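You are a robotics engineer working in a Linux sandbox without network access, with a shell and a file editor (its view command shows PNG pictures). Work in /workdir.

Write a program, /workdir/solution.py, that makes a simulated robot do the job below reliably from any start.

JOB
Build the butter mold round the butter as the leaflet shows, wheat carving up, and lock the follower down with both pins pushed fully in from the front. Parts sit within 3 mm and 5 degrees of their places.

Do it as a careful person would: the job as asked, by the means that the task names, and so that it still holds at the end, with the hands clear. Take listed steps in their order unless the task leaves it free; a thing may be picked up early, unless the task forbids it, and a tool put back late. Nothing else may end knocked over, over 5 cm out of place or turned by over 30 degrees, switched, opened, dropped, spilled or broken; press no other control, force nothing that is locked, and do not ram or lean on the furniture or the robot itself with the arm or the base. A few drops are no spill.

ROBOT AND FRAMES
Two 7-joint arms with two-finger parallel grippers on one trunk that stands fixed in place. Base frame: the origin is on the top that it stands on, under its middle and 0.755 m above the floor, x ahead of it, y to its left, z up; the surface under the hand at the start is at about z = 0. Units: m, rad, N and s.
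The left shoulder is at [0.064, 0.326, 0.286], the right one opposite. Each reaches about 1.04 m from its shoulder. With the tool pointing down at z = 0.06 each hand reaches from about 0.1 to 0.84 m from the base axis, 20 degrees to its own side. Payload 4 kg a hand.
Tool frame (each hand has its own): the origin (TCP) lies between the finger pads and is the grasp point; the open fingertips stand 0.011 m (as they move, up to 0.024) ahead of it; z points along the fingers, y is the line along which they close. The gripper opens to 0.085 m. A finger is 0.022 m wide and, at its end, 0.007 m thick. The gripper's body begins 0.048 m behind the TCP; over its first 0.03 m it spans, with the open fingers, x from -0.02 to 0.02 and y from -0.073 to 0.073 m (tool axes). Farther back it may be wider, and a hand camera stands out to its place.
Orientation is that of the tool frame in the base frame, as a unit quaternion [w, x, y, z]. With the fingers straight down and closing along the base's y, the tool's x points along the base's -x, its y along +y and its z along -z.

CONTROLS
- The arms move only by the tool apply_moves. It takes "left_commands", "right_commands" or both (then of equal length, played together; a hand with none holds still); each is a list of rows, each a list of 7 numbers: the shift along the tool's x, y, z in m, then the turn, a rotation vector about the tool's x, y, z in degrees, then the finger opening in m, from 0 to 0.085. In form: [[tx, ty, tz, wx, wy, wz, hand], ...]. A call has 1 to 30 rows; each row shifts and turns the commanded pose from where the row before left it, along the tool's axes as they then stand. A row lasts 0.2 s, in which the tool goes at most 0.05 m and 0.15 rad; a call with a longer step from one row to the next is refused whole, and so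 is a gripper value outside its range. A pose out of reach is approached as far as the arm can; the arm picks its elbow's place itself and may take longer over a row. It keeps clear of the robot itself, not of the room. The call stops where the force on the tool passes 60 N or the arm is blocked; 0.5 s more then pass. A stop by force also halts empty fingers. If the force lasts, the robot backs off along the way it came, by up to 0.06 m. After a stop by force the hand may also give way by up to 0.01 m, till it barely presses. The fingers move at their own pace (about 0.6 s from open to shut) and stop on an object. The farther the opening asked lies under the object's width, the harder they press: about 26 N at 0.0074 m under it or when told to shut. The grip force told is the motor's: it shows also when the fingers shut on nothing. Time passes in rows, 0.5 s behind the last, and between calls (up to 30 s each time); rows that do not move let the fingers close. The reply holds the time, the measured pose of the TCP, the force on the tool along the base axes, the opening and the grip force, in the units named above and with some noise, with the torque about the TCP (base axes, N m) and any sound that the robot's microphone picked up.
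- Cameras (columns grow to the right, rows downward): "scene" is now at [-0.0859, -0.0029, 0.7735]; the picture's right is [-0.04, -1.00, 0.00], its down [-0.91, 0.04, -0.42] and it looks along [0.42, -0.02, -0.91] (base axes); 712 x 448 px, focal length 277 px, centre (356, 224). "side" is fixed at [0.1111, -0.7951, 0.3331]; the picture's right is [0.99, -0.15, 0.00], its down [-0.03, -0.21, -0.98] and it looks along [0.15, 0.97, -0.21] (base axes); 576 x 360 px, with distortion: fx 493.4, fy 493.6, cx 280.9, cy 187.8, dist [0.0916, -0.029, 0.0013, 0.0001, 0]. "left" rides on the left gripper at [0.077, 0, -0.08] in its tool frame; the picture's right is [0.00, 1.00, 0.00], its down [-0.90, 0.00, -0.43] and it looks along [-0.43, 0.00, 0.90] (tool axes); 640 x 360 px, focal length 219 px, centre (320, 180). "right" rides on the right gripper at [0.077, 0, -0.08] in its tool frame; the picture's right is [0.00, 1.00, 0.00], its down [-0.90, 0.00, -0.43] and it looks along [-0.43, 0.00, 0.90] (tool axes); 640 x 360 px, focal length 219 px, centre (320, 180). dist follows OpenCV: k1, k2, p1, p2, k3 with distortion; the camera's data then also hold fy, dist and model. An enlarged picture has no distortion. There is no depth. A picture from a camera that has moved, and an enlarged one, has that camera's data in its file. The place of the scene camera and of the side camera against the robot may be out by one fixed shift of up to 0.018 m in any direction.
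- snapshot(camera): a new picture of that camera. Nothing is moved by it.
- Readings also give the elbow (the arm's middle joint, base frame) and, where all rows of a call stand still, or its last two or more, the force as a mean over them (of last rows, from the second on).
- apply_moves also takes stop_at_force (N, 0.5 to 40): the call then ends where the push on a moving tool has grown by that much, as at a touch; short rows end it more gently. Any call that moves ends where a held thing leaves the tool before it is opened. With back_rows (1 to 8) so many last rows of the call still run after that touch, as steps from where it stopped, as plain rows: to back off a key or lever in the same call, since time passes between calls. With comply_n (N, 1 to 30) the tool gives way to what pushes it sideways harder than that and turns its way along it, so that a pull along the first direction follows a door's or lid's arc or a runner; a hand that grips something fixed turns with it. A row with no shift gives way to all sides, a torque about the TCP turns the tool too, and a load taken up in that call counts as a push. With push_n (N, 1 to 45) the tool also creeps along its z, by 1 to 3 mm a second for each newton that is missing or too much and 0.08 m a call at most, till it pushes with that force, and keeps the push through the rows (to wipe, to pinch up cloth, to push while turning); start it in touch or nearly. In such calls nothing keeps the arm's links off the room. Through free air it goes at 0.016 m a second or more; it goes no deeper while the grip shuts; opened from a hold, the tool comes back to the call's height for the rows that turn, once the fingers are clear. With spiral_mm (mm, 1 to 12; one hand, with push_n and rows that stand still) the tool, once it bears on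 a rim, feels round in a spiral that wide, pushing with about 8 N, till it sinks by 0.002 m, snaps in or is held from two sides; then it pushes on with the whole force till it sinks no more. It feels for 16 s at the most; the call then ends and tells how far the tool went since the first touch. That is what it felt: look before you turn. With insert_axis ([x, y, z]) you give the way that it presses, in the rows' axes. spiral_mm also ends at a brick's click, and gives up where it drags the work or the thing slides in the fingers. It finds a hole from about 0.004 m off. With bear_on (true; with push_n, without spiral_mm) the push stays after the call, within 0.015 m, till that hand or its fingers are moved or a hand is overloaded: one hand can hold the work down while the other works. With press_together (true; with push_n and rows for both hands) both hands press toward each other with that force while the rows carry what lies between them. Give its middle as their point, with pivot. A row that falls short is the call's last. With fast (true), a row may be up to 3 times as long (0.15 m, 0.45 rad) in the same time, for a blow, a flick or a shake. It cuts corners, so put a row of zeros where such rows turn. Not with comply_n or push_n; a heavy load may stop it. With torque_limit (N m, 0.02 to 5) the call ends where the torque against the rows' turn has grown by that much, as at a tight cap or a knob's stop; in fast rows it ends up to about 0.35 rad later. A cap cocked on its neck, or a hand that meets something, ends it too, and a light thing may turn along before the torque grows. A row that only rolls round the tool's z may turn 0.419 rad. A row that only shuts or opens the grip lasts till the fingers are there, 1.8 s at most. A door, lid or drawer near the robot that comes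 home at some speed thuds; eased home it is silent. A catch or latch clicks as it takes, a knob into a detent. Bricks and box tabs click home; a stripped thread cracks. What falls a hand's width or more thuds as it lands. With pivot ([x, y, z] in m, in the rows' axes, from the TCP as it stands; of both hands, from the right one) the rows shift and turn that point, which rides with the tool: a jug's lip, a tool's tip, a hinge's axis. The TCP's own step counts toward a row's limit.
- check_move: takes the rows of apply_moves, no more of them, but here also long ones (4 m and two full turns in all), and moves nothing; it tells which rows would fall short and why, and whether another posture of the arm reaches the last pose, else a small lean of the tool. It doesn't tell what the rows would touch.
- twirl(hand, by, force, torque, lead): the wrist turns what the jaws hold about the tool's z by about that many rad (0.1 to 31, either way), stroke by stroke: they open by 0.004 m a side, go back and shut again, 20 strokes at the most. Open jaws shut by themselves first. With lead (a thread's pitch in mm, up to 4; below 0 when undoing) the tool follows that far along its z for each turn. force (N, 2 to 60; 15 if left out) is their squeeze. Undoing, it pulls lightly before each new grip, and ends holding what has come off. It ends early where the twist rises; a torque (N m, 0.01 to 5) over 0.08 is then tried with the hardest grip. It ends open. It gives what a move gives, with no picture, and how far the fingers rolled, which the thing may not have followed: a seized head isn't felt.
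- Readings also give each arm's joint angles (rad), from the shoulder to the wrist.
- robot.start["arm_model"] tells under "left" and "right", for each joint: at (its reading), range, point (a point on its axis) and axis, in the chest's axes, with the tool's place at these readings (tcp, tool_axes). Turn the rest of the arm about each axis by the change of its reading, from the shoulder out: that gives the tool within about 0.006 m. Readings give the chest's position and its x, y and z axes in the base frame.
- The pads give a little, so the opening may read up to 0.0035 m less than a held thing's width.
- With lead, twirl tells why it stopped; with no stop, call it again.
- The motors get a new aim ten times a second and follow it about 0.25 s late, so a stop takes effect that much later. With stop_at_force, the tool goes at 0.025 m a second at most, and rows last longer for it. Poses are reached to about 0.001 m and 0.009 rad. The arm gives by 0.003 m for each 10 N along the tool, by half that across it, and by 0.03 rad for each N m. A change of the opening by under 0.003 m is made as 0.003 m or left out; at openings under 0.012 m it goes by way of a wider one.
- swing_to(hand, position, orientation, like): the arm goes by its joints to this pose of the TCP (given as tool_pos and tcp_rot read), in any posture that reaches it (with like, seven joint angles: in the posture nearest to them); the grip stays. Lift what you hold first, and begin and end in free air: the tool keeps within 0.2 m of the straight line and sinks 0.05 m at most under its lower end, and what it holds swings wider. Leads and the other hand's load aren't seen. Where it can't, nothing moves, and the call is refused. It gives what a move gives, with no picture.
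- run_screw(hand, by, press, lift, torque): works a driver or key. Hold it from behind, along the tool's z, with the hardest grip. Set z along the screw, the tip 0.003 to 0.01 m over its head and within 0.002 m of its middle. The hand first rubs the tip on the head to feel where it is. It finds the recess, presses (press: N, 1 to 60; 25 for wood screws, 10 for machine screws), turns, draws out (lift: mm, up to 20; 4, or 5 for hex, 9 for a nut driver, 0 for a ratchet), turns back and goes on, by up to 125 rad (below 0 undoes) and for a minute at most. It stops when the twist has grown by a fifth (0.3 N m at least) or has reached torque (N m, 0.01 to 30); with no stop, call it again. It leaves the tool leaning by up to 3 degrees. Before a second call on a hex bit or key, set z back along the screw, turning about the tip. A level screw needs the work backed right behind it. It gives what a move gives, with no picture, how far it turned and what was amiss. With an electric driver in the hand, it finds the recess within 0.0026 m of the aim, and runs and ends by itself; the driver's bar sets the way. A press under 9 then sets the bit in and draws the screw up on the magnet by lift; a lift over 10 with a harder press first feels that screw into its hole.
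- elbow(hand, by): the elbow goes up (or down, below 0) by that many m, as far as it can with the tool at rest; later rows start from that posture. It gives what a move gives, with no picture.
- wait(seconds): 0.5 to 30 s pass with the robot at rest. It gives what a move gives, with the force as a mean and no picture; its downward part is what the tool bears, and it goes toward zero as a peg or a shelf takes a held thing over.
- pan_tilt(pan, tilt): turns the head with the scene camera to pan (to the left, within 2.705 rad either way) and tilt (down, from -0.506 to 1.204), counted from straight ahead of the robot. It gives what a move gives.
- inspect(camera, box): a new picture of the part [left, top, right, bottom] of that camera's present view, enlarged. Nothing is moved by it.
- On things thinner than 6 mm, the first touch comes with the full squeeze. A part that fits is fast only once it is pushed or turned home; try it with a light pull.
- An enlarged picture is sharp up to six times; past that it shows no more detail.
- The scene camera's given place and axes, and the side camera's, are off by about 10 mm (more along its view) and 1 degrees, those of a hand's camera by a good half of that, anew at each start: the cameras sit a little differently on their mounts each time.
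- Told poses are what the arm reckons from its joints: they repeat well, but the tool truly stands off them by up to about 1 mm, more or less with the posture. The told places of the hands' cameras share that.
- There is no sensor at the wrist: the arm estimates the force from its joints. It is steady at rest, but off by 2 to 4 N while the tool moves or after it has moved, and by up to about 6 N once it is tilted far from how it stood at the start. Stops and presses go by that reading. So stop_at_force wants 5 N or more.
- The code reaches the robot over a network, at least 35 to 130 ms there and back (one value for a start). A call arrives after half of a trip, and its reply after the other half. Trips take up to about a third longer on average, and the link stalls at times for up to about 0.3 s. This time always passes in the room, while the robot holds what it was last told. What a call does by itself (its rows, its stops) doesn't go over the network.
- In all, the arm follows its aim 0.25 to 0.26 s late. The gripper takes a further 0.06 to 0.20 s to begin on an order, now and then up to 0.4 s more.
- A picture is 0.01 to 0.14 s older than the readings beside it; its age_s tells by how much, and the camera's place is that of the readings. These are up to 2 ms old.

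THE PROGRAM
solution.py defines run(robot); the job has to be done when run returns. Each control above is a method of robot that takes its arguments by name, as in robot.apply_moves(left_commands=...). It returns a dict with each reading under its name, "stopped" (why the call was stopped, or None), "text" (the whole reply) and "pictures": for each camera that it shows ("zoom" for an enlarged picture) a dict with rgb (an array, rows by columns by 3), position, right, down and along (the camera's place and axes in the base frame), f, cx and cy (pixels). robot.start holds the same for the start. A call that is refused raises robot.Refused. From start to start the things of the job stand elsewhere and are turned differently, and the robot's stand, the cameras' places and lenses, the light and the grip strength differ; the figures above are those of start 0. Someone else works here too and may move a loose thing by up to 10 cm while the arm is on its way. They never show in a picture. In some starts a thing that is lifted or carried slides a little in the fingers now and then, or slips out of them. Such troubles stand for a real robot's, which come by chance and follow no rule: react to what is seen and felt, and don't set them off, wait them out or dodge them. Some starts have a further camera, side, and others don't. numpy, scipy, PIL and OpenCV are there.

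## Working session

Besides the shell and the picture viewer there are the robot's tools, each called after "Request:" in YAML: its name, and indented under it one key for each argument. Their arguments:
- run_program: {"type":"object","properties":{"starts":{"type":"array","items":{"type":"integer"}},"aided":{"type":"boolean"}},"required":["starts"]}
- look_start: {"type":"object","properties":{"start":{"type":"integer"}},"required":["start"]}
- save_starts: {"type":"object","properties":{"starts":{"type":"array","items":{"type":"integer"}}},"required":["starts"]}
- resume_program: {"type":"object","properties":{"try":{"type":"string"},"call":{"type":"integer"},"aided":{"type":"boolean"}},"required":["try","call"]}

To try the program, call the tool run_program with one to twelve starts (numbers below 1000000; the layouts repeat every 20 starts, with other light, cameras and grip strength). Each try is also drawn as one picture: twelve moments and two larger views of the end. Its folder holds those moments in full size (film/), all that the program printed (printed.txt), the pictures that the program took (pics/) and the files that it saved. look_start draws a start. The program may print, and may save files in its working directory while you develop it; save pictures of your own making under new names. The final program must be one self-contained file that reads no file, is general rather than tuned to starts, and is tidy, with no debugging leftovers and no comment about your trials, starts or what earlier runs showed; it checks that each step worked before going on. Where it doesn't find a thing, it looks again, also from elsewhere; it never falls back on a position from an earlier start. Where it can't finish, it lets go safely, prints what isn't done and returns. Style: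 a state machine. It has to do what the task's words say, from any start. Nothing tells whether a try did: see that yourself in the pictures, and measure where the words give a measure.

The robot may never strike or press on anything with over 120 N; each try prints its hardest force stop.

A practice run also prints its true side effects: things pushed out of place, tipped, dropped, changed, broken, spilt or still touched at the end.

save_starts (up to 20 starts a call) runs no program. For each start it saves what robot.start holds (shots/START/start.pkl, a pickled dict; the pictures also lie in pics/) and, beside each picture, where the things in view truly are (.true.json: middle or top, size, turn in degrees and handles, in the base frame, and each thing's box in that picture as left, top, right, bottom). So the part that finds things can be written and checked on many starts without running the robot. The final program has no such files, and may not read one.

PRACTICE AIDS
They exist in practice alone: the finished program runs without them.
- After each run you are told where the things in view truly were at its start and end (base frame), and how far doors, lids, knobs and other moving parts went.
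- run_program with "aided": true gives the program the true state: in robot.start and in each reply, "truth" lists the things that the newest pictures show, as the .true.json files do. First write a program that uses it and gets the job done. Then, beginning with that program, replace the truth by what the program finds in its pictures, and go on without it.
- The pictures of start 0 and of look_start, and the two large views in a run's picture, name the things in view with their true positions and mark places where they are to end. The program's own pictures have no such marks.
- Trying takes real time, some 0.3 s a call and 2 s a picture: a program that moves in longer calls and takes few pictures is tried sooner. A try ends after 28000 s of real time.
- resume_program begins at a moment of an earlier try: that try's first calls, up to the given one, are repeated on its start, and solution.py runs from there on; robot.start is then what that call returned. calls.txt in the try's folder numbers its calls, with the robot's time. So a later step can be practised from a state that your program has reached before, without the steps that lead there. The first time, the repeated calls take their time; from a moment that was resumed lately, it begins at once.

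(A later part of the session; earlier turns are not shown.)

Request:
run_program:
  starts: [0,2,4,13,21,27]
  aided: true

```text
start 0: the program ran to its end; ended at 228 s after 163 calls; force stops 0; side effects: none; picture: runs/009_start0/film.png
truly, at the start (base frame, m): carved wheat block middle [0.168, 0.223, 0.017], turned 142.0 degrees; short end wall middle [0.355, 0.315, 0.046], turned 0.0 degrees; long side wall middle [0.33, -0.185, 0.046], turned -90.0 degrees; locking pin middle [0.236, -0.14, 0.03], turned -90.0 degrees; short end wall middle [0.355, 0.25, 0.046], turned 0.0 degrees; long side wall middle [0.395, -0.185, 0.046], turned -90.0 degrees; locking pin middle [0.236, -0.215, 0.03], turned -90.0 degrees; worked butter middle [0.388, 0.095, 0.023], turned -90.0 degrees; follower middle [0.3, 0.185, 0.039], turned 0.0 degrees; dinner candle middle [0.685, 0.422, 0.238], turned 118.0 degrees; butter making board middle [0.3, 0.03, 0.017], turned -90.0 degrees; soapstone slab middle [0.265, 0.03, 0.028], turned -90.0 degrees; leaflet middle [0.665, 0.1, 0.133], turned -90.0 degrees
truly, at the end (base frame, m): carved wheat block middle [0.269, 0.031, 0.044], turned -92.0 degrees; short end wall middle [0.271, 0.088, 0.064], turned -2.0 degrees; long side wall middle [0.303, 0.03, 0.064], turned -92.0 degrees; locking pin middle [0.254, 0.063, 0.086], turned -93.0 degrees; short end wall middle [0.267, -0.026, 0.064], turned -2.0 degrees; long side wall middle [0.235, 0.032, 0.064], turned -92.0 degrees; locking pin middle [0.132, 0.005, 0.012], turned -106.0 degrees; worked butter middle [0.273, 0.031, 0.061], turned -92.0 degrees; follower middle [0.268, 0.031, 0.099], turned 88.0 degrees; dinner candle middle [0.685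, 0.422, 0.238], turned 118.0 degrees; dinner candle middle [0.695, 0.584, 0.238], turned 83.0 degrees; salt shaker middle [0.585, -0.627, 0.06], turned -107.0 degrees; serving turntable middle [0.64, -0.532, 0.022], turned to -0.0 degrees (shut 0.0, open 360.0); candlestick middle [0.686, 0.42, 0.07], turned -66.0 degrees
truly, parts that move: serving turntable turns from 0 (shut) to 360 (open) degrees: -0 at the start, -0 to -0 on the way, -0 at the end
3 18.5] world [0.3, 0.185, 0.039] yaw 0.0 tilt 0 w 0.0236 26.3 F [-0.1, 1.6, 2.2]
  lifted   t=163.6 in tool [ 0.1 -0.3 19.6] world [0.301, 0.185, 0.181] yaw 0.0 tilt 1 w 0.0236 26.1 F [-0.5, 0.9, -0.3]
  over     t=167.0 in tool [-0.6  0.2 19.7] world [0.265, 0.03, 0.16] yaw 90.0 tilt 2 w 0.0236 25.9 F [-0.6, 0.4, 1.7]
   ! right stopped in row 10 (right hand): the force on the tool changed by as much as was asked; the [-0.1  0.3 -4.3 -0.3  0.  -0. ] [-0.4, -0.6, 2.2] [0.429, 0.716, -0.965, 1.874, 0.73, 0.951, -0.166]
  placed off [ 0.3 -0.1  0.3]
  placed   t=171.2 in tool [ 0.1 -0.4 19. ] world [0.265, 0.03, 0.099] yaw 90.0 tilt 0 w 0.0236 25.8 F [-0.4, -0.6, 2.2]
  left     t=173.6 in tool [ -0.1  -1.2 100.8] world [0.265, 0.03, 0.099] yaw 90.0 tilt 0 w 0.0338 0.0 F [0.6, 1.2, 0.8]
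7 pin [0.236, -0.14, 0.03] -90.0 left 1.54 180 180 dx -0.046 clear 0.0292
  above    t=182.5 in tool [45.3 -0.1 99.5] world [0.236, -0.14, 0.03] yaw -90.0 tilt 90 w 0.0319 0.1 F [-0.5, -0.5, 0.5]
  gripped  t=186.4 in tool [45.5 -0.2 11.9] world [0.236, -0.14, 0.03] yaw -90.0 tilt 90 w 0.0156 25.7 F [-1.1, -0.4, 0.6]
  lifted   t=189.4 in tool [45.5 -0.1 11.5] world [0.236, -0.14, 0.189] yaw -90.0 tilt 90 w 0.0156 25.9 F [-2.3, -0.4, -1.5]
  over     t=192.2 in tool [45.7 -0.7 11.6] world [0.167, 0.062, 0.118] yaw -90.0 tilt 90 w 0.0156 25.6 F [-0.2, 0.3, -0.2]
  placed off [ 7.1  1.  -0.7]
  placed   t=199.6 in tool [44.9  0.2 12.2] world [0.265, 0.062, 0.086] yaw -90.0 tilt 90 w 0.0156 25.8 F [-4.3, 0.8, -0.1]
  left     t=201.9 in tool [ 42.9  -1.3 113.9] world [0.264, 0.062, 0.086] yaw -92.0 tilt 90 w 0.0262 0.2 F [-0.8, -0.7, -0.3]
8 pin [0.236, -0.215, 0.03] -90.0 left 1.54 180 180 dx -0.046 clear 0.0437
  above    t=205.2 in tool [46.4 -0.2 99.8] world [0.236, -0.215, 0.03] yaw -90.0 tilt 90 w 0.0323 0.0 F [-1.6, -0.2, 0.2]
  gripped  t=209.1 in tool [46.   0.3 12.6] world [0.236, -0.215, 0.03] yaw -90.0 tilt 90 w 0.0156 25.5 F [-1.8, -1.3, 0.3]
  lifted   t=211.8 in tool [46.1  0.2 12.4] world [0.236, -0.215, 0.188] yaw -90.0 tilt 90 w 0.0156 26.1 F [-1.4, 1.1, -1.3]
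  over     t=214.6 in tool [46.2  0.6 12.8] world [0.167, -0.001, 0.116] yaw -90.0 tilt 90 w 0.0156 25.9 F [-1.5, 0.1, -0.1]
  placed off [ 9.6 -0.3  0.4]
  placed   t=222.0 in tool [ 37.5  -0.3 -13.5] world [0.26, -0.001, 0.113] yaw -83.0 tilt 55 w 0.0156 25.4 F [-1.3, 1.5, 0.4]
  left     t=224.4 in tool [ 31.1 -64.4 113.8] world [0.254, 0.063, 0.086] yaw -93.0 tilt 90 w 0.0262 0.1 F [0.2, -0.7, -1.3]

start 2: the program ran to its end; ended at 219 s after 159 calls; force stops 0; side effects: none; picture: runs/009_start2/film.png
truly, at the start (base frame, m): carved wheat block middle [0.199, 0.252, 0.018], turned -86.0 degrees; short end wall middle [0.305, 0.265, 0.046], turned 0.0 degrees; long side wall middle [0.28, -0.235, 0.046], turned -90.0 degrees; locking pin middle [0.186, -0.19, 0.03], turned -90.0 degrees; short end wall middle [0.305, 0.2, 0.046], turned 0.0 degrees; long side wall middle [0.345, -0.235, 0.046], turned -90.0 degrees; locking pin middle [0.186, -0.265, 0.03], turned -90.0 degrees; worked butter middle [0.355, -0.021, 0.023], turned -96.0 degrees; follower middle [0.25, 0.135, 0.039], turned 0.0 degrees; dinner candle middle [0.628, 0.39, 0.238], turned 93.0 degrees; leaflet middle [0.615, 0.05, 0.133], turned -90.0 degrees; butter making board middle [0.25, -0.02, 0.017], turned -90.0 degrees; soapstone slab middle [0.215, -0.02, 0.028], turned -90.0 degrees; candlestick middle [0.629, 0.388, 0.07], turned -91.0 degrees; dinner candle middle [0.624, 0.541, 0.238], turned 85.0 degrees
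truly, at the end (base frame, m): carved wheat block middle [0.215, -0.02, 0.044], turned -90.0 degrees; short end wall middle [0.215, 0.037, 0.064], turned 0.0 degrees; long side wall middle [0.249, -0.02, 0.064], turned -90.0 degrees; locking pin middle [0.204, 0.011, 0.086], turned -89.0 degrees; short end wall middle [0.215, -0.077, 0.064], turned 0.0 degrees; long side wall middle [0.181, -0.02, 0.064], turned -90.0 degrees; locking pin middle [0.186, -0.265, 0.03], turned -90.0 degrees; worked butter middle [0.216, -0.018, 0.061], turned -90.0 degrees; follower middle [0.214, -0.02, 0.099], turned 90.0 degrees; dinner candle middle [0.628, 0.39, 0.238], turned 93.0 degrees; dinner candle middle [0.624, 0.541, 0.238], turned 85.0 degrees; candlestick middle [0.629, 0.388, 0.07], turned -91.0 degrees; serving turntable middle [0.613, -0.541, 0.022], turned to -0.0 degrees (shut 0.0, open 360.0); candlestick middle [0.624, 0.539, 0.07], turned -99.0 degrees; turntable foot middle [0.613, -0.541, 0.007], turned -86.0 degrees; salt shaker middle [0.596, -0.65, 0.06], turned -86.0 degrees
truly, parts that move: serving turntable turns from 0 (shut) to 360 (open) degrees: -0 at the start, -0 to -0 on the way, -0 at the end
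 t=169.0 in tool [ 0.   0.2 19.3] world [0.216, -0.02, 0.098] yaw 90.0 tilt 0 w 0.0237 40.0 F [2.3, -0.7, 2.9]
  left     t=171.5 in tool [ -1.    0.5 101. ] world [0.216, -0.02, 0.099] yaw 90.0 tilt 0 w 0.0344 0.0 F [-0.1, 0.1, -1.8]
7 pin [0.186, -0.19, 0.03] -90.0 left 1.54 180 180 dx -0.046 clear 0.0246
  above    t=180.3 in tool [46.1  0.2 99.7] world [0.186, -0.19, 0.03] yaw -90.0 tilt 90 w 0.032 0.0 F [1.0, 0.4, 0.1]
  gripped  t=184.3 in tool [46.3 -0.4 11.9] world [0.186, -0.19, 0.03] yaw -90.0 tilt 90 w 0.016 40.4 F [-1.2, 0.3, 1.3]
  lifted   t=187.2 in tool [46.3 -0.5 11.5] world [0.187, -0.19, 0.189] yaw -90.0 tilt 90 w 0.0157 39.7 F [0.5, -0.9, -0.6]
  over     t=190.0 in tool [46.5 -0.3 11.3] world [0.117, 0.012, 0.117] yaw -89.0 tilt 90 w 0.0157 39.8 F [-0.3, -0.7, -0.1]
   ! left  [-6.7  0.1 -0.3  0.1 -0.7  0.5] [-11.7, 0.3, 2.7] [-1.541, -0.456, -2.578, 2.147, -0.415, 0.653, -0.738]
  placed off [ 1.3 -0.1  0.3]
  placed   t=197.2 in tool [46.8 -0.5 11.7] world [0.211, 0.011, 0.087] yaw -90.0 tilt 91 w 0.0157 40.1 F [-11.7, 0.3, 2.7]
   ! left  [ 4.9 -0.4  0.   0.   0.7 -0.2] [0.8, 1.3, -0.1] [-1.405, -0.258, -2.45, 1.993, -0.201, 0.958, -0.942]
  left     t=200.3 in tool [ 34.8   0.4 113.9] world [0.204, 0.011, 0.086] yaw -89.0 tilt 90 w 0.0259 0.0 F [0.8, 1.3, -0.1]
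8 pin [0.186, -0.265, 0.03] -90.0 left -1.06 180 180 dx -0.046 clear -0.008
   ! left  [  1.8 -12.2 -69.    0.3   0.    0.2] [-0.4, 0.6, -0.9] [-1.501, -0.799, -2.59, 1.08, -0.391, 1.365, -1.145]
  above    t=203.0 in tool [ 44.3  13.  168.9] world [0.186, -0.265, 0.03] yaw -90.0 tilt 90 w 0.032 0.1 F [-0.4, 0.6, -0.9]
   ! left  [   1.6  -11.6 -127.     0.1   -0.1    0.2] [-0.1, 0.0, -0.7] [-1.497, -0.806, -2.587, 1.103, -0.401, 1.335, -1.136]
   ! left  [   1.6  -11.7 -146.7    0.1   -0.1    0.2] [-0.1, -0.2, -0.6] [-1.497, -0.806, -2.587, 1.103, -0.401, 1.335, -1.136]
  gripped  t=205.8 in tool [ 44.6  12.3 158.5] world [0.186, -0.265, 0.03] yaw -90.0 tilt 90 w 0.0 30.8 F [-0.2, -0.6, -0.8]
  lifted   t=208.0 in tool [ 44.6  12.4 170. ] world [0.186, -0.265, 0.03] yaw -90.0 tilt 90 w 0.0 30.5 F [-1.0, -0.1, 0.3]
  over     t=210.9 in tool [132.5 -62.6  41.8] world [0.204, 0.011, 0.086] yaw -89.0 tilt 90 w 0.0 30.4 F [0.0, 1.4, -0.5]
  DROPPED
   ! left  [-0.7 -0.1  2.  -0.2  0.3 -0. ] [0.2, 0.1, 0.2] [-1.25, 0.93, -2.121, 1.911, 0.766, 1.765, 0.639]
  fell     t=216.9 in tool [388.5 125.5 214.6] world [0.204, 0.011, 0.086] yaw -89.0 tilt 90 w 0.0595 0.0 F [0.2, 0.1, 0.2]

start 4: the program ran to its end; ended at 221 s after 162 calls; force stops 0; side effects: none; picture: runs/009_start4/film.png
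truly, at the start (base frame, m): carved wheat block middle [0.196, 0.317, 0.018], turned 178.0 degrees; short end wall middle [0.355, 0.315, 0.046], turned 0.0 degrees; long side wall middle [0.33, -0.185, 0.046], turned -90.0 degrees; locking pin middle [0.236, -0.14, 0.03], turned -90.0 degrees; short end wall middle [0.355, 0.25, 0.046], turned 0.0 degrees; long side wall middle [0.395, -0.185, 0.046], turned -90.0 degrees; locking pin middle [0.236, -0.215, 0.03], turned -90.0 degrees; worked butter middle [0.388, 0.095, 0.023], turned -90.0 degrees; follower middle [0.3, 0.185, 0.039], turned 0.0 degrees; dinner candle middle [0.693, 0.418, 0.238], turned 109.0 degrees; dinner candle middle [0.628, 0.573, 0.238], turned 119.0 degrees; leaflet middle [0.665, 0.1, 0.133], turned -90.0 degrees; soapstone slab middle [0.265, 0.03, 0.028], turned -90.0 degrees; butter making board middle [0.3, 0.03, 0.017], turned -90.0 degrees; candlestick middle [0.693, 0.417, 0.07], turned -75.0 degrees; candlestick middle [0.629, 0.572, 0.07], turned -65.0 degrees
truly, at the end (base frame, m): carved wheat block middle [0.269, 0.031, 0.044], turned -92.0 degrees; short end wall middle [0.27, 0.088, 0.064], turned -2.0 degrees; long side wall middle [0.303, 0.03, 0.064], turned -92.0 degrees; locking pin middle [0.245, 0.063, 0.086], turned -103.0 degrees; short end wall middle [0.267, -0.026, 0.064], turned -2.0 degrees; long side wall middle [0.235, 0.032, 0.064], turned -92.0 degrees; locking pin middle [0.134, 0.009, 0.012], turned -85.0 degrees; worked butter middle [0.27, 0.031, 0.061], turned -91.0 degrees; follower middle [0.268, 0.031, 0.099], turned 88.0 degrees; dinner candle middle [0.628, 0.573, 0.238], turned 119.0 degrees; dinner candle middle [0.693, 0.418, 0.238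], turned 109.0 degrees; candlestick middle [0.629, 0.572, 0.07], turned -65.0 degrees; serving turntable middle [0.651, -0.546, 0.022], turned to -0.0 degrees (shut 0.0, open 360.0)
truly, parts that move: serving turntable turns from 0 (shut) to 360 (open) degrees: -0 at the start, -0 to -0 on the way, -0 at the end
.8] world [0.3, 0.185, 0.039] yaw 0.0 tilt 0 w 0.0237 23.8 F [-0.3, 0.8, 1.2]
  lifted   t=156.1 in tool [-0.2  0.5 18.8] world [0.3, 0.185, 0.182] yaw 0.0 tilt 0 w 0.0237 23.2 F [0.0, 1.0, -1.4]
  over     t=159.5 in tool [-0.6 -0.2 18.6] world [0.266, 0.029, 0.161] yaw 90.0 tilt 0 w 0.0237 23.7 F [-0.8, 0.4, 0.4]
   ! right  [ 0.2  0.3 -2.6  0.   0.2 -0.2] [-0.4, -1.0, 6.3] [0.759, 0.538, -0.41, 1.885, 0.295, 0.778, 0.243]
  placed off [ 0.3  0.2 -1.4]
  placed   t=163.4 in tool [-0.3 -0.3 18.3] world [0.265, 0.03, 0.098] yaw 90.0 tilt 0 w 0.0237 23.7 F [-0.4, -1.0, 6.3]
   ! right  [ 0.2  0.1  2.4 -0.  -0.  -0. ] [0.0, 0.2, -0.1] [0.712, 0.412, -0.466, 1.768, 0.213, 1.011, 0.314]
  left     t=166.6 in tool [-0.7 -0.4 98.6] world [0.265, 0.03, 0.099] yaw 90.0 tilt 0 w 0.0341 0.0 F [0.0, 0.2, -0.1]
7 pin [0.236, -0.14, 0.03] -90.0 left 1.54 180 180 dx -0.046 clear 0.0292
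  above    t=175.5 in tool [ 45.9   0.2 100.6] world [0.236, -0.14, 0.03] yaw -90.0 tilt 90 w 0.032 0.1 F [0.7, 1.3, 1.2]
  gripped  t=179.2 in tool [45.2 -0.3 11.9] world [0.236, -0.14, 0.03] yaw -90.0 tilt 90 w 0.0156 23.8 F [1.9, 1.0, 2.5]
  lifted   t=182.2 in tool [45.8 -0.2 12.1] world [0.236, -0.14, 0.189] yaw -90.0 tilt 90 w 0.0156 23.7 F [0.6, 0.1, -0.1]
  over     t=184.9 in tool [45.1  0.2 11.5] world [0.166, 0.061, 0.117] yaw -90.0 tilt 90 w 0.0156 24.4 F [-0.3, 0.0, 0.1]
  placed off [ 6.7  0.8 -0.9]
  placed   t=192.1 in tool [45.4 -0.2 11.8] world [0.265, 0.062, 0.086] yaw -90.0 tilt 90 w 0.0156 24.0 F [-3.0, 0.2, 0.4]
  left     t=194.7 in tool [ 41.9  -1.8 114. ] world [0.263, 0.063, 0.086] yaw -91.0 tilt 90 w 0.0265 0.0 F [0.2, -1.0, 0.1]
8 pin [0.236, -0.215, 0.03] -90.0 left 1.54 180 180 dx -0.046 clear 0.0437
  above    t=197.9 in tool [45.7  0.3 99.9] world [0.236, -0.215, 0.03] yaw -90.0 tilt 90 w 0.0325 0.0 F [1.7, -0.5, -0.1]
  gripped  t=201.8 in tool [46.  -0.1 11.7] world [0.236, -0.215, 0.03] yaw -90.0 tilt 90 w 0.0156 23.5 F [-0.3, 0.4, 0.0]
  lifted   t=204.5 in tool [46.   0.  11.9] world [0.236, -0.215, 0.188] yaw -90.0 tilt 90 w 0.0156 23.7 F [0.8, 0.5, -0.3]
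  over     t=207.3 in tool [45.8 -0.5 11.6] world [0.167, 0.0, 0.117] yaw -90.0 tilt 90 w 0.0156 24.4 F [0.5, 0.6, 1.8]
  placed off [ 8.3 -0.3  0.3]
  placed   t=214.5 in tool [ 36.8  -0.2 -13.4] world [0.258, -0.001, 0.113] yaw -98.0 tilt 55 w 0.0156 23.6 F [-0.8, 0.4, 2.3]
  left     t=216.8 in tool [ 23.8 -64.2 114.1] world [0.245, 0.063, 0.086] yaw -103.0 tilt 87 w 0.0265 0.1 F [1.3, -0.1, 0.4]

start 13: the program ran to its end; ended at 246 s after 163 calls; force stops 0; side effects: none; picture: runs/009_start13/film.png
truly, at the start (base frame, m): carved wheat block middle [0.205, 0.154, 0.018], turned 159.0 degrees; short end wall middle [0.355, 0.165, 0.046], turned 0.0 degrees; long side wall middle [0.33, -0.335, 0.046], turned -90.0 degrees; locking pin middle [0.236, -0.29, 0.03], turned -90.0 degrees; short end wall middle [0.355, 0.1, 0.046], turned 0.0 degrees; long side wall middle [0.395, -0.335, 0.046], turned -90.0 degrees; locking pin middle [0.236, -0.365, 0.03], turned -90.0 degrees; worked butter middle [0.387, -0.119, 0.023], turned 75.0 degrees; follower middle [0.3, 0.035, 0.039], turned 0.0 degrees; dinner candle middle [0.655, 0.255, 0.238], turned 105.0 degrees; leaflet middle [0.665, -0.05, 0.133], turned -90.0 degrees; soapstone slab middle [0.265, -0.12, 0.028], turned -90.0 degrees; butter making board middle [0.3, -0.12, 0.017], turned -90.0 degrees; serving turntable middle [0.615, -0.673, 0.022], turned to -0.0 degrees (shut 0.0, open 360.0); candlestick middle [0.656, 0.254, 0.07], turned -79.0 degrees
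truly, at the end (base frame, m): carved wheat block middle [0.268, -0.121, 0.044], turned 91.0 degrees; short end wall middle [0.266, -0.064, 0.064], turned 1.0 degrees; long side wall middle [0.301, -0.121, 0.064], turned -89.0 degrees; locking pin middle [0.256, -0.09, 0.086], turned -90.0 degrees; short end wall middle [0.268, -0.178, 0.064], turned 1.0 degrees; long side wall middle [0.233, -0.122, 0.064], turned -89.0 degrees; locking pin middle [0.254, -0.152, 0.086], turned -90.0 degrees; worked butter middle [0.269, -0.12, 0.061], turned 91.0 degrees; follower middle [0.266, -0.122, 0.099], turned 91.0 degrees; dinner candle middle [0.651, 0.431, 0.238], turned 104.0 degrees; dinner candle middle [0.655, 0.255, 0.238], turned 105.0 degrees; soapstone slab middle [0.267, -0.121, 0.028], turned -89.0 degrees; butter making board middle [0.3, -0.12, 0.017], turned -90.0 degrees; candlestick middle [0.651, 0.43, 0.07], turned -80.0 degrees; candlestick middle [0.656, 0.254, 0.07], turned -79.0 degrees
truly, parts that move: serving turntable turns from 0 (shut) to 360 (open) degrees: -0 at the start, -0 to -0 on the way, -0 at the end
1 F [-1.2, 0.6, 0.0]
7 pin [0.236, -0.29, 0.03] -90.0 left 1.47 180 180 dx -0.046 clear 0.0288
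   ! left  [ 1.  -0.4  2.1  0.3 -0.1 -0.1] [0.7, 0.5, 1.1] [1.407, 0.929, 0.115, 0.97, -0.098, 1.255, -1.309]
  above    t=193.8 in tool [45.2  1.1 97.8] world [0.236, -0.29, 0.03] yaw -90.0 tilt 90 w 0.0319 0.1 F [0.7, 0.5, 1.1]
  gripped  t=198.0 in tool [47.  -0.3 12. ] world [0.237, -0.29, 0.03] yaw -89.0 tilt 90 w 0.0155 28.7 F [1.4, 0.1, 0.4]
  lifted   t=201.2 in tool [46.7  0.3 12.7] world [0.237, -0.29, 0.188] yaw -90.0 tilt 91 w 0.0155 29.1 F [2.3, 1.3, -0.1]
  over     t=204.3 in tool [46.8  0.6 12.4] world [0.169, -0.089, 0.116] yaw -90.0 tilt 91 w 0.0155 28.4 F [0.0, 0.1, 0.0]
   ! left  [-6.6  0.5 -0.7  0.2 -0.7  0.2] [-8.6, 0.8, 1.6] [1.272, 0.583, 0.094, 1.798, -0.089, 0.771, -1.124]
  placed off [ 1.4 -0.5  0.7]
  placed   t=211.8 in tool [46.8  0.4 12.1] world [0.261, -0.09, 0.087] yaw -90.0 tilt 92 w 0.0155 28.8 F [-8.6, 0.8, 1.6]
   ! left  [ 5.6 -0.6  0.4 -0.5  0.6  0. ] [-0.2, 1.6, -0.5] [1.276, 0.431, 0.108, 1.672, -0.058, 1.04, -1.145]
  left     t=214.8 in tool [ 35.2  -0.5 113.4] world [0.255, -0.089, 0.086] yaw -89.0 tilt 90 w 0.0265 0.1 F [-0.2, 1.6, -0.5]
8 pin [0.236, -0.365, 0.03] -90.0 left 0.74 180 180 dx -0.046 clear 0.042
   ! left  [  1.   -6.8 -68.1  -0.    0.   -0.2] [0.1, 0.4, 0.0] [1.382, 1.251, 0.106, 0.026, -0.106, 1.866, -1.382]
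  above    t=218.2 in tool [ 45.    7.  168.1] world [0.236, -0.365, 0.03] yaw -90.0 tilt 90 w 0.0323 0.1 F [0.1, 0.4, 0.0]
  gripped  t=223.0 in tool [46.1  0.  13.2] world [0.236, -0.365, 0.03] yaw -90.0 tilt 90 w 0.0155 28.3 F [0.8, 0.5, 0.5]
   ! left  [-0.8 -1.4 10.2 -0.4  0.2 -0.2] [0.2, 0.7, -1.9] [1.388, 1.265, 0.106, 0.019, -0.103, 1.85, -1.386]
  lifted   t=226.8 in tool [46.7 -0.2 13. ] world [0.236, -0.363, 0.177] yaw -90.0 tilt 91 w 0.0151 28.6 F [0.2, 0.7, -1.9]
  over     t=230.4 in tool [46.3 -0.1 13.2] world [0.168, -0.151, 0.116] yaw -90.0 tilt 91 w 0.0151 28.7 F [2.2, 1.7, 1.7]
   ! left  [-11.6   0.9  -2.5  -0.2  -0.9   0.7] [-15.4, 2.0, 7.9] [1.292, 0.679, 0.054, 1.59, -0.066, 0.876, -1.194]
  placed off [-3.6 -0.9  2.5]
  placed   t=238.0 in tool [46.8 -0.5 12.8] world [0.256, -0.152, 0.088] yaw -91.0 tilt 92 w 0.0155 28.7 F [-15.4, 2.0, 7.9]
   ! left  [10.9 -0.7  2.1 -0.   1.  -0.8] [0.7, 0.2, 0.8] [1.292, 0.557, 0.073, 1.463, -0.044, 1.121, -1.213]
  left     t=241.5 in tool [ 33.5   0.3 111.8] world [0.254, -0.152, 0.086] yaw -90.0 tilt 90 w 0.0265 0.0 F [0.7, 0.2, 0.8]

start 21: the program ran to its end; ended at 221 s after 159 calls; force stops 0; side effects: none; picture: runs/009_start21/film.png
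truly, at the start (base frame, m): carved wheat block middle [0.188, 0.265, 0.018], turned -97.0 degrees; short end wall middle [0.305, 0.265, 0.046], turned 0.0 degrees; long side wall middle [0.28, -0.235, 0.046], turned -90.0 degrees; locking pin middle [0.186, -0.19, 0.03], turned -90.0 degrees; short end wall middle [0.305, 0.2, 0.046], turned 0.0 degrees; long side wall middle [0.345, -0.235, 0.046], turned -90.0 degrees; locking pin middle [0.186, -0.265, 0.03], turned -90.0 degrees; worked butter middle [0.338, 0.045, 0.023], turned -90.0 degrees; follower middle [0.25, 0.135, 0.039], turned 0.0 degrees; dinner candle middle [0.602, 0.371, 0.238], turned 63.0 degrees; candlestick middle [0.602, 0.37, 0.07], turned -122.0 degrees; leaflet middle [0.615, 0.05, 0.133], turned -90.0 degrees; dinner candle middle [0.645, 0.539, 0.238], turned 95.0 degrees; butter making board middle [0.25, -0.02, 0.017], turned -90.0 degrees; soapstone slab middle [0.215, -0.02, 0.028], turned -90.0 degrees; candlestick middle [0.645, 0.538, 0.07], turned -89.0 degrees
truly, at the end (base frame, m): carved wheat block middle [0.215, -0.02, 0.044], turned -90.0 degrees; short end wall middle [0.215, 0.037, 0.064], turned 0.0 degrees; long side wall middle [0.249, -0.02, 0.064], turned -90.0 degrees; locking pin middle [0.208, 0.011, 0.086], turned -90.0 degrees; short end wall middle [0.215, -0.077, 0.064], turned 0.0 degrees; long side wall middle [0.181, -0.019, 0.064], turned -90.0 degrees; locking pin middle [0.186, -0.265, 0.03], turned -90.0 degrees; worked butter middle [0.215, -0.02, 0.061], turned -90.0 degrees; follower middle [0.214, -0.019, 0.099], turned 90.0 degrees; dinner candle middle [0.602, 0.371, 0.238], turned 63.0 degrees; dinner candle middle [0.645, 0.539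, 0.238], turned 95.0 degrees; candlestick middle [0.602, 0.37, 0.07], turned -122.0 degrees; serving turntable middle [0.591, -0.567, 0.022], turned to -0.0 degrees (shut 0.0, open 360.0); candlestick middle [0.645, 0.538, 0.07], turned -89.0 degrees
truly, parts that move: serving turntable turns from 0 (shut) to 360 (open) degrees: -0 at the start, -0 to -0 on the way, -0 at the end
, 0.9]
  left     t=172.3 in tool [  0.2  -0.2 100.9] world [0.215, -0.02, 0.099] yaw 90.0 tilt 0 w 0.0335 0.1 F [0.4, -0.2, 0.8]
7 pin [0.186, -0.19, 0.03] -90.0 left 1.54 180 180 dx -0.046 clear 0.0246
   ! left  [-2.1 -0.9  0.  -0.1  0.2  0.2] [-1.0, 0.1, 0.2] [1.115, 0.747, -0.534, 1.47, 0.417, 1.038, -1.742]
  above    t=182.1 in tool [ 47.7   0.5 100.2] world [0.186, -0.19, 0.03] yaw -90.0 tilt 90 w 0.0321 0.0 F [-1.0, 0.1, 0.2]
  gripped  t=186.1 in tool [45.6 -0.2 11.7] world [0.186, -0.19, 0.03] yaw -90.0 tilt 90 w 0.0157 34.8 F [0.7, 1.0, -0.6]
  lifted   t=189.0 in tool [45.9 -0.6 12.2] world [0.186, -0.19, 0.188] yaw -90.0 tilt 90 w 0.0157 34.9 F [-0.6, -0.6, -1.5]
  over     t=191.9 in tool [45.7 -0.5 11.5] world [0.116, 0.012, 0.117] yaw -90.0 tilt 90 w 0.0157 34.7 F [-0.8, 0.9, -2.8]
   ! left  [-5.6  0.3 -0.6  0.1 -0.5  0.2] [-14.0, 0.3, 1.5] [0.808, 0.48, -0.576, 2.143, 0.422, 0.635, -1.676]
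  placed off [ 2.4 -0.3  0.6]
  placed   t=199.1 in tool [45.7  0.5 12.2] world [0.211, 0.01, 0.087] yaw -90.0 tilt 90 w 0.0157 34.3 F [-14.0, 0.3, 1.5]
   ! left  [ 4.5 -0.7  0.2  0.   0.8 -0.1] [-0.8, 0.8, -0.6] [0.675, 0.276, -0.689, 1.991, 0.22, 0.949, -1.475]
  left     t=202.4 in tool [ 37.4   0.6 114. ] world [0.208, 0.011, 0.086] yaw -90.0 tilt 90 w 0.0265 0.0 F [-0.8, 0.8, -0.6]
8 pin [0.186, -0.265, 0.03] -90.0 left -1.06 180 180 dx -0.046 clear -0.008
   ! left  [  2.1 -13.1 -69.7   0.1   0.1   0.1] [-1.1, 1.2, 0.1] [1.182, 0.812, -0.553, 1.086, 0.403, 1.344, -1.677]
  above    t=205.1 in tool [ 43.6  13.4 169.8] world [0.186, -0.265, 0.03] yaw -90.0 tilt 90 w 0.0324 0.1 F [-1.1, 1.2, 0.1]
   ! left  [   2.2  -12.  -127.2   -0.1    0.1    0.1] [-1.8, 1.1, -0.6] [1.18, 0.82, -0.548, 1.107, 0.407, 1.314, -1.682]
   ! left  [   2.3  -12.3 -146.9   -0.1    0.1    0.1] [-1.8, 1.1, -0.7] [1.18, 0.82, -0.548, 1.108, 0.407, 1.312, -1.682]
  gripped  t=207.8 in tool [ 43.4  11.8 159. ] world [0.186, -0.265, 0.03] yaw -90.0 tilt 90 w 0.0 25.9 F [-1.8, 1.1, -0.7]
  lifted   t=210.0 in tool [ 43.6  12.  169.9] world [0.186, -0.265, 0.03] yaw -90.0 tilt 90 w 0.0 25.6 F [-1.6, -0.2, -0.4]
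  over     t=212.9 in tool [138.5 -61.   42.8] world [0.208, 0.011, 0.086] yaw -90.0 tilt 90 w 0.0 26.0 F [-0.8, -1.4, -0.1]
  DROPPED
   ! left  [-2.   2.6  0.2 -0.1  0.1 -0.2] [-1.6, -0.2, -1.1] [1.353, -0.414, 1.196, 1.96, 0.391, 1.36, 1.293]
  fell     t=219.4 in tool [390.4 120.2 214.5] world [0.208, 0.011, 0.086] yaw -90.0 tilt 90 w 0.0605 0.0 F [-1.6, -0.2, -1.1]

start 27: the program ran to its end; ended at 230 s after 171 calls; force stops 0; side effects: none; picture: runs/009_start27/film.png
truly, at the start (base frame, m): carved wheat block middle [0.225, 0.18, 0.018], turned -90.0 degrees; short end wall middle [0.355, 0.215, 0.046], turned 0.0 degrees; long side wall middle [0.33, -0.285, 0.046], turned -90.0 degrees; locking pin middle [0.236, -0.24, 0.03], turned -90.0 degrees; short end wall middle [0.355, 0.15, 0.046], turned 0.0 degrees; long side wall middle [0.395, -0.285, 0.046], turned -90.0 degrees; locking pin middle [0.236, -0.315, 0.03], turned -90.0 degrees; worked butter middle [0.388, -0.005, 0.023], turned -90.0 degrees; follower middle [0.3, 0.085, 0.039], turned 0.0 degrees; dinner candle middle [0.648, 0.319, 0.238], turned 73.0 degrees; leaflet middle [0.665, 0.0, 0.133], turned -90.0 degrees; candlestick middle [0.648, 0.318, 0.07], turned -111.0 degrees; butter making board middle [0.3, -0.07, 0.017], turned -90.0 degrees; soapstone slab middle [0.265, -0.07, 0.028], turned -90.0 degrees; serving turntable middle [0.621, -0.582, 0.022], turned to -0.0 degrees (shut 0.0, open 360.0); dinner candle middle [0.661, 0.495, 0.238], turned 91.0 degrees
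truly, at the end (base frame, m): carved wheat block middle [0.268, -0.071, 0.044], turned -89.0 degrees; short end wall middle [0.267, -0.014, 0.064], turned 1.0 degrees; long side wall middle [0.302, -0.07, 0.064], turned -89.0 degrees; locking pin middle [0.258, -0.04, 0.086], turned -88.0 degrees; short end wall middle [0.269, -0.128, 0.064], turned 1.0 degrees; long side wall middle [0.234, -0.071, 0.064], turned -89.0 degrees; locking pin middle [0.259, -0.102, 0.086], turned -89.0 degrees; worked butter middle [0.269, -0.071, 0.061], turned -89.0 degrees; follower middle [0.267, -0.07, 0.099], turned 91.0 degrees; dinner candle middle [0.648, 0.319, 0.238], turned 73.0 degrees; dinner candle middle [0.661, 0.495, 0.238], turned 91.0 degrees; candlestick middle [0.648, 0.318, 0.07], turned -111.0 degrees; soapstone slab middle [0.268, -0.071, 0.028], turned -89.0 degrees; candlestick middle [0.662, 0.494, 0.07], turned -93.0 degrees; butter making board middle [0.3, -0.07, 0.017], turned -90.0 degrees; serving turntable middle [0.621, -0.582, 0.022], turned to -0.0 degrees (shut 0.0, open 360.0)
truly, parts that move: serving turntable turns from 0 (shut) to 360 (open) degrees: -0 at the start, -0 to -0 on the way, -0 at the end
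aced   t=171.4 in tool [ 0.4 -0.4 19.5] world [0.265, -0.069, 0.098] yaw 90.0 tilt 0 w 0.0237 37.0 F [-2.0, 0.8, 4.5]
  left     t=173.8 in tool [  0.5  -0.4 100.3] world [0.265, -0.069, 0.099] yaw 90.0 tilt 0 w 0.0343 0.0 F [-0.7, 0.0, 0.3]
7 pin [0.236, -0.24, 0.03] -90.0 left 1.54 180 180 dx -0.046 clear 0.0292
  above    t=183.0 in tool [ 45.5  -0.9 101.2] world [0.236, -0.24, 0.03] yaw -90.0 tilt 90 w 0.0317 0.0 F [-0.1, 0.5, 0.9]
  gripped  t=186.8 in tool [45.7 -0.2 12.7] world [0.236, -0.24, 0.03] yaw -90.0 tilt 90 w 0.0156 36.3 F [-0.5, 0.1, 1.7]
  lifted   t=189.8 in tool [45.2 -0.  12.4] world [0.235, -0.24, 0.188] yaw -90.0 tilt 90 w 0.0156 36.5 F [0.7, -1.5, 1.9]
  over     t=192.6 in tool [45.9 -0.3 12.6] world [0.166, -0.039, 0.116] yaw -90.0 tilt 90 w 0.0156 36.8 F [-0.9, 0.8, 1.5]
   ! left  [-5.9  0.3 -0.2 -0.  -0.7  0.2] [-12.4, 0.6, 4.1] [0.873, 0.55, -0.405, 1.944, 0.304, 0.71, -1.454]
  placed off [ 2.1 -0.3  0.2]
  placed   t=199.8 in tool [45.1 -0.5 12.7] world [0.26, -0.039, 0.086] yaw -90.0 tilt 90 w 0.0156 36.6 F [-12.4, 0.6, 4.1]
   ! left  [ 4.8  0.2  0.7 -0.1  0.8 -0.5] [-0.4, 0.0, 0.8] [0.819, 0.382, -0.461, 1.805, 0.199, 0.998, -1.361]
  left     t=202.6 in tool [ 32.9  -1.6 113.3] world [0.253, -0.038, 0.086] yaw -90.0 tilt 90 w 0.0265 0.0 F [-0.4, 0.0, 0.8]
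8 pin [0.236, -0.315, 0.03] -90.0 left 1.23 180 180 dx -0.046 clear 0.042
  above    t=205.9 in tool [ 47.4   0.4 100.2] world [0.236, -0.315, 0.03] yaw -90.0 tilt 90 w 0.0325 0.0 F [-0.4, 0.2, 1.5]
  gripped  t=209.8 in tool [46.7  0.6 11.6] world [0.236, -0.315, 0.03] yaw -90.0 tilt 90 w 0.0161 36.9 F [0.3, 0.8, 2.8]
  lifted   t=212.7 in tool [46.6  0.4 11.5] world [0.236, -0.315, 0.188] yaw -90.0 tilt 90 w 0.0161 36.5 F [-0.5, -0.5, 1.7]
  over     t=215.5 in tool [46.1  0.7 11.7] world [0.167, -0.101, 0.117] yaw -90.0 tilt 90 w 0.0161 37.2 F [0.1, -1.1, 1.8]
   ! left  [-11.6   1.2  -1.5  -0.3  -0.9   0.5] [-16.7, 1.5, 8.1] [0.953, 0.642, -0.41, 1.752, 0.312, 0.812, -1.499]
  placed off [-3.6 -1.2  1.5]
  placed   t=222.9 in tool [46.8 -0.6 11.8] world [0.256, -0.102, 0.088] yaw -90.0 tilt 91 w 0.0156 37.3 F [-16.7, 1.5, 8.1]
   ! left  [ 8.9 -0.4  2.1  0.1  0.9 -0.8] [0.0, 0.5, 1.9] [0.922, 0.501, -0.442, 1.62, 0.236, 1.07, -1.435]
  left     t=225.7 in tool [ 40.7  -0.1 111.8] world [0.259, -0.102, 0.086] yaw -89.0 tilt 90 w 0.0265 0.1 F [0.0, 0.5, 1.9]
   ! left  [ 0.3 -1.4 -2.3 -0.2 -0.3  0.2] [0.4, -1.4, 1.0] [0.649, -0.101, 0.829, 1.943, 0.084, 1.269, 1.723]
```

```bash
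cd /workdir; ls; ls runs; for d in runs/009_*; do echo == $d; grep -E "SLID|DROPPED|MOVED" $d/printed.txt; done
```

```text
lib0.py
m1.py
m2.py
m3.py
m4.py
meas.py
mont.py
pics
proto.py
proto2.py
runs
shots
solution.py
start0
summ.py
v
vis0.py
002_start0
003_start0
004_start0
005_start1
006_start1
007_start1
008_start3
009_start0
009_start13
009_start2
009_start21
009_start27
009_start4
== runs/009_start0
  SLID [ 0.5  0.4 -6.8]
== runs/009_start13
== runs/009_start2
  DROPPED
== runs/009_start21
  DROPPED
== runs/009_start27
  DROPPED
  SLID [-1.1 -0.  -6. ]
  SLID [  0.6   0.3 -18. ]
  SLID [-0.5 -1.  -4. ]
== runs/009_start4
```

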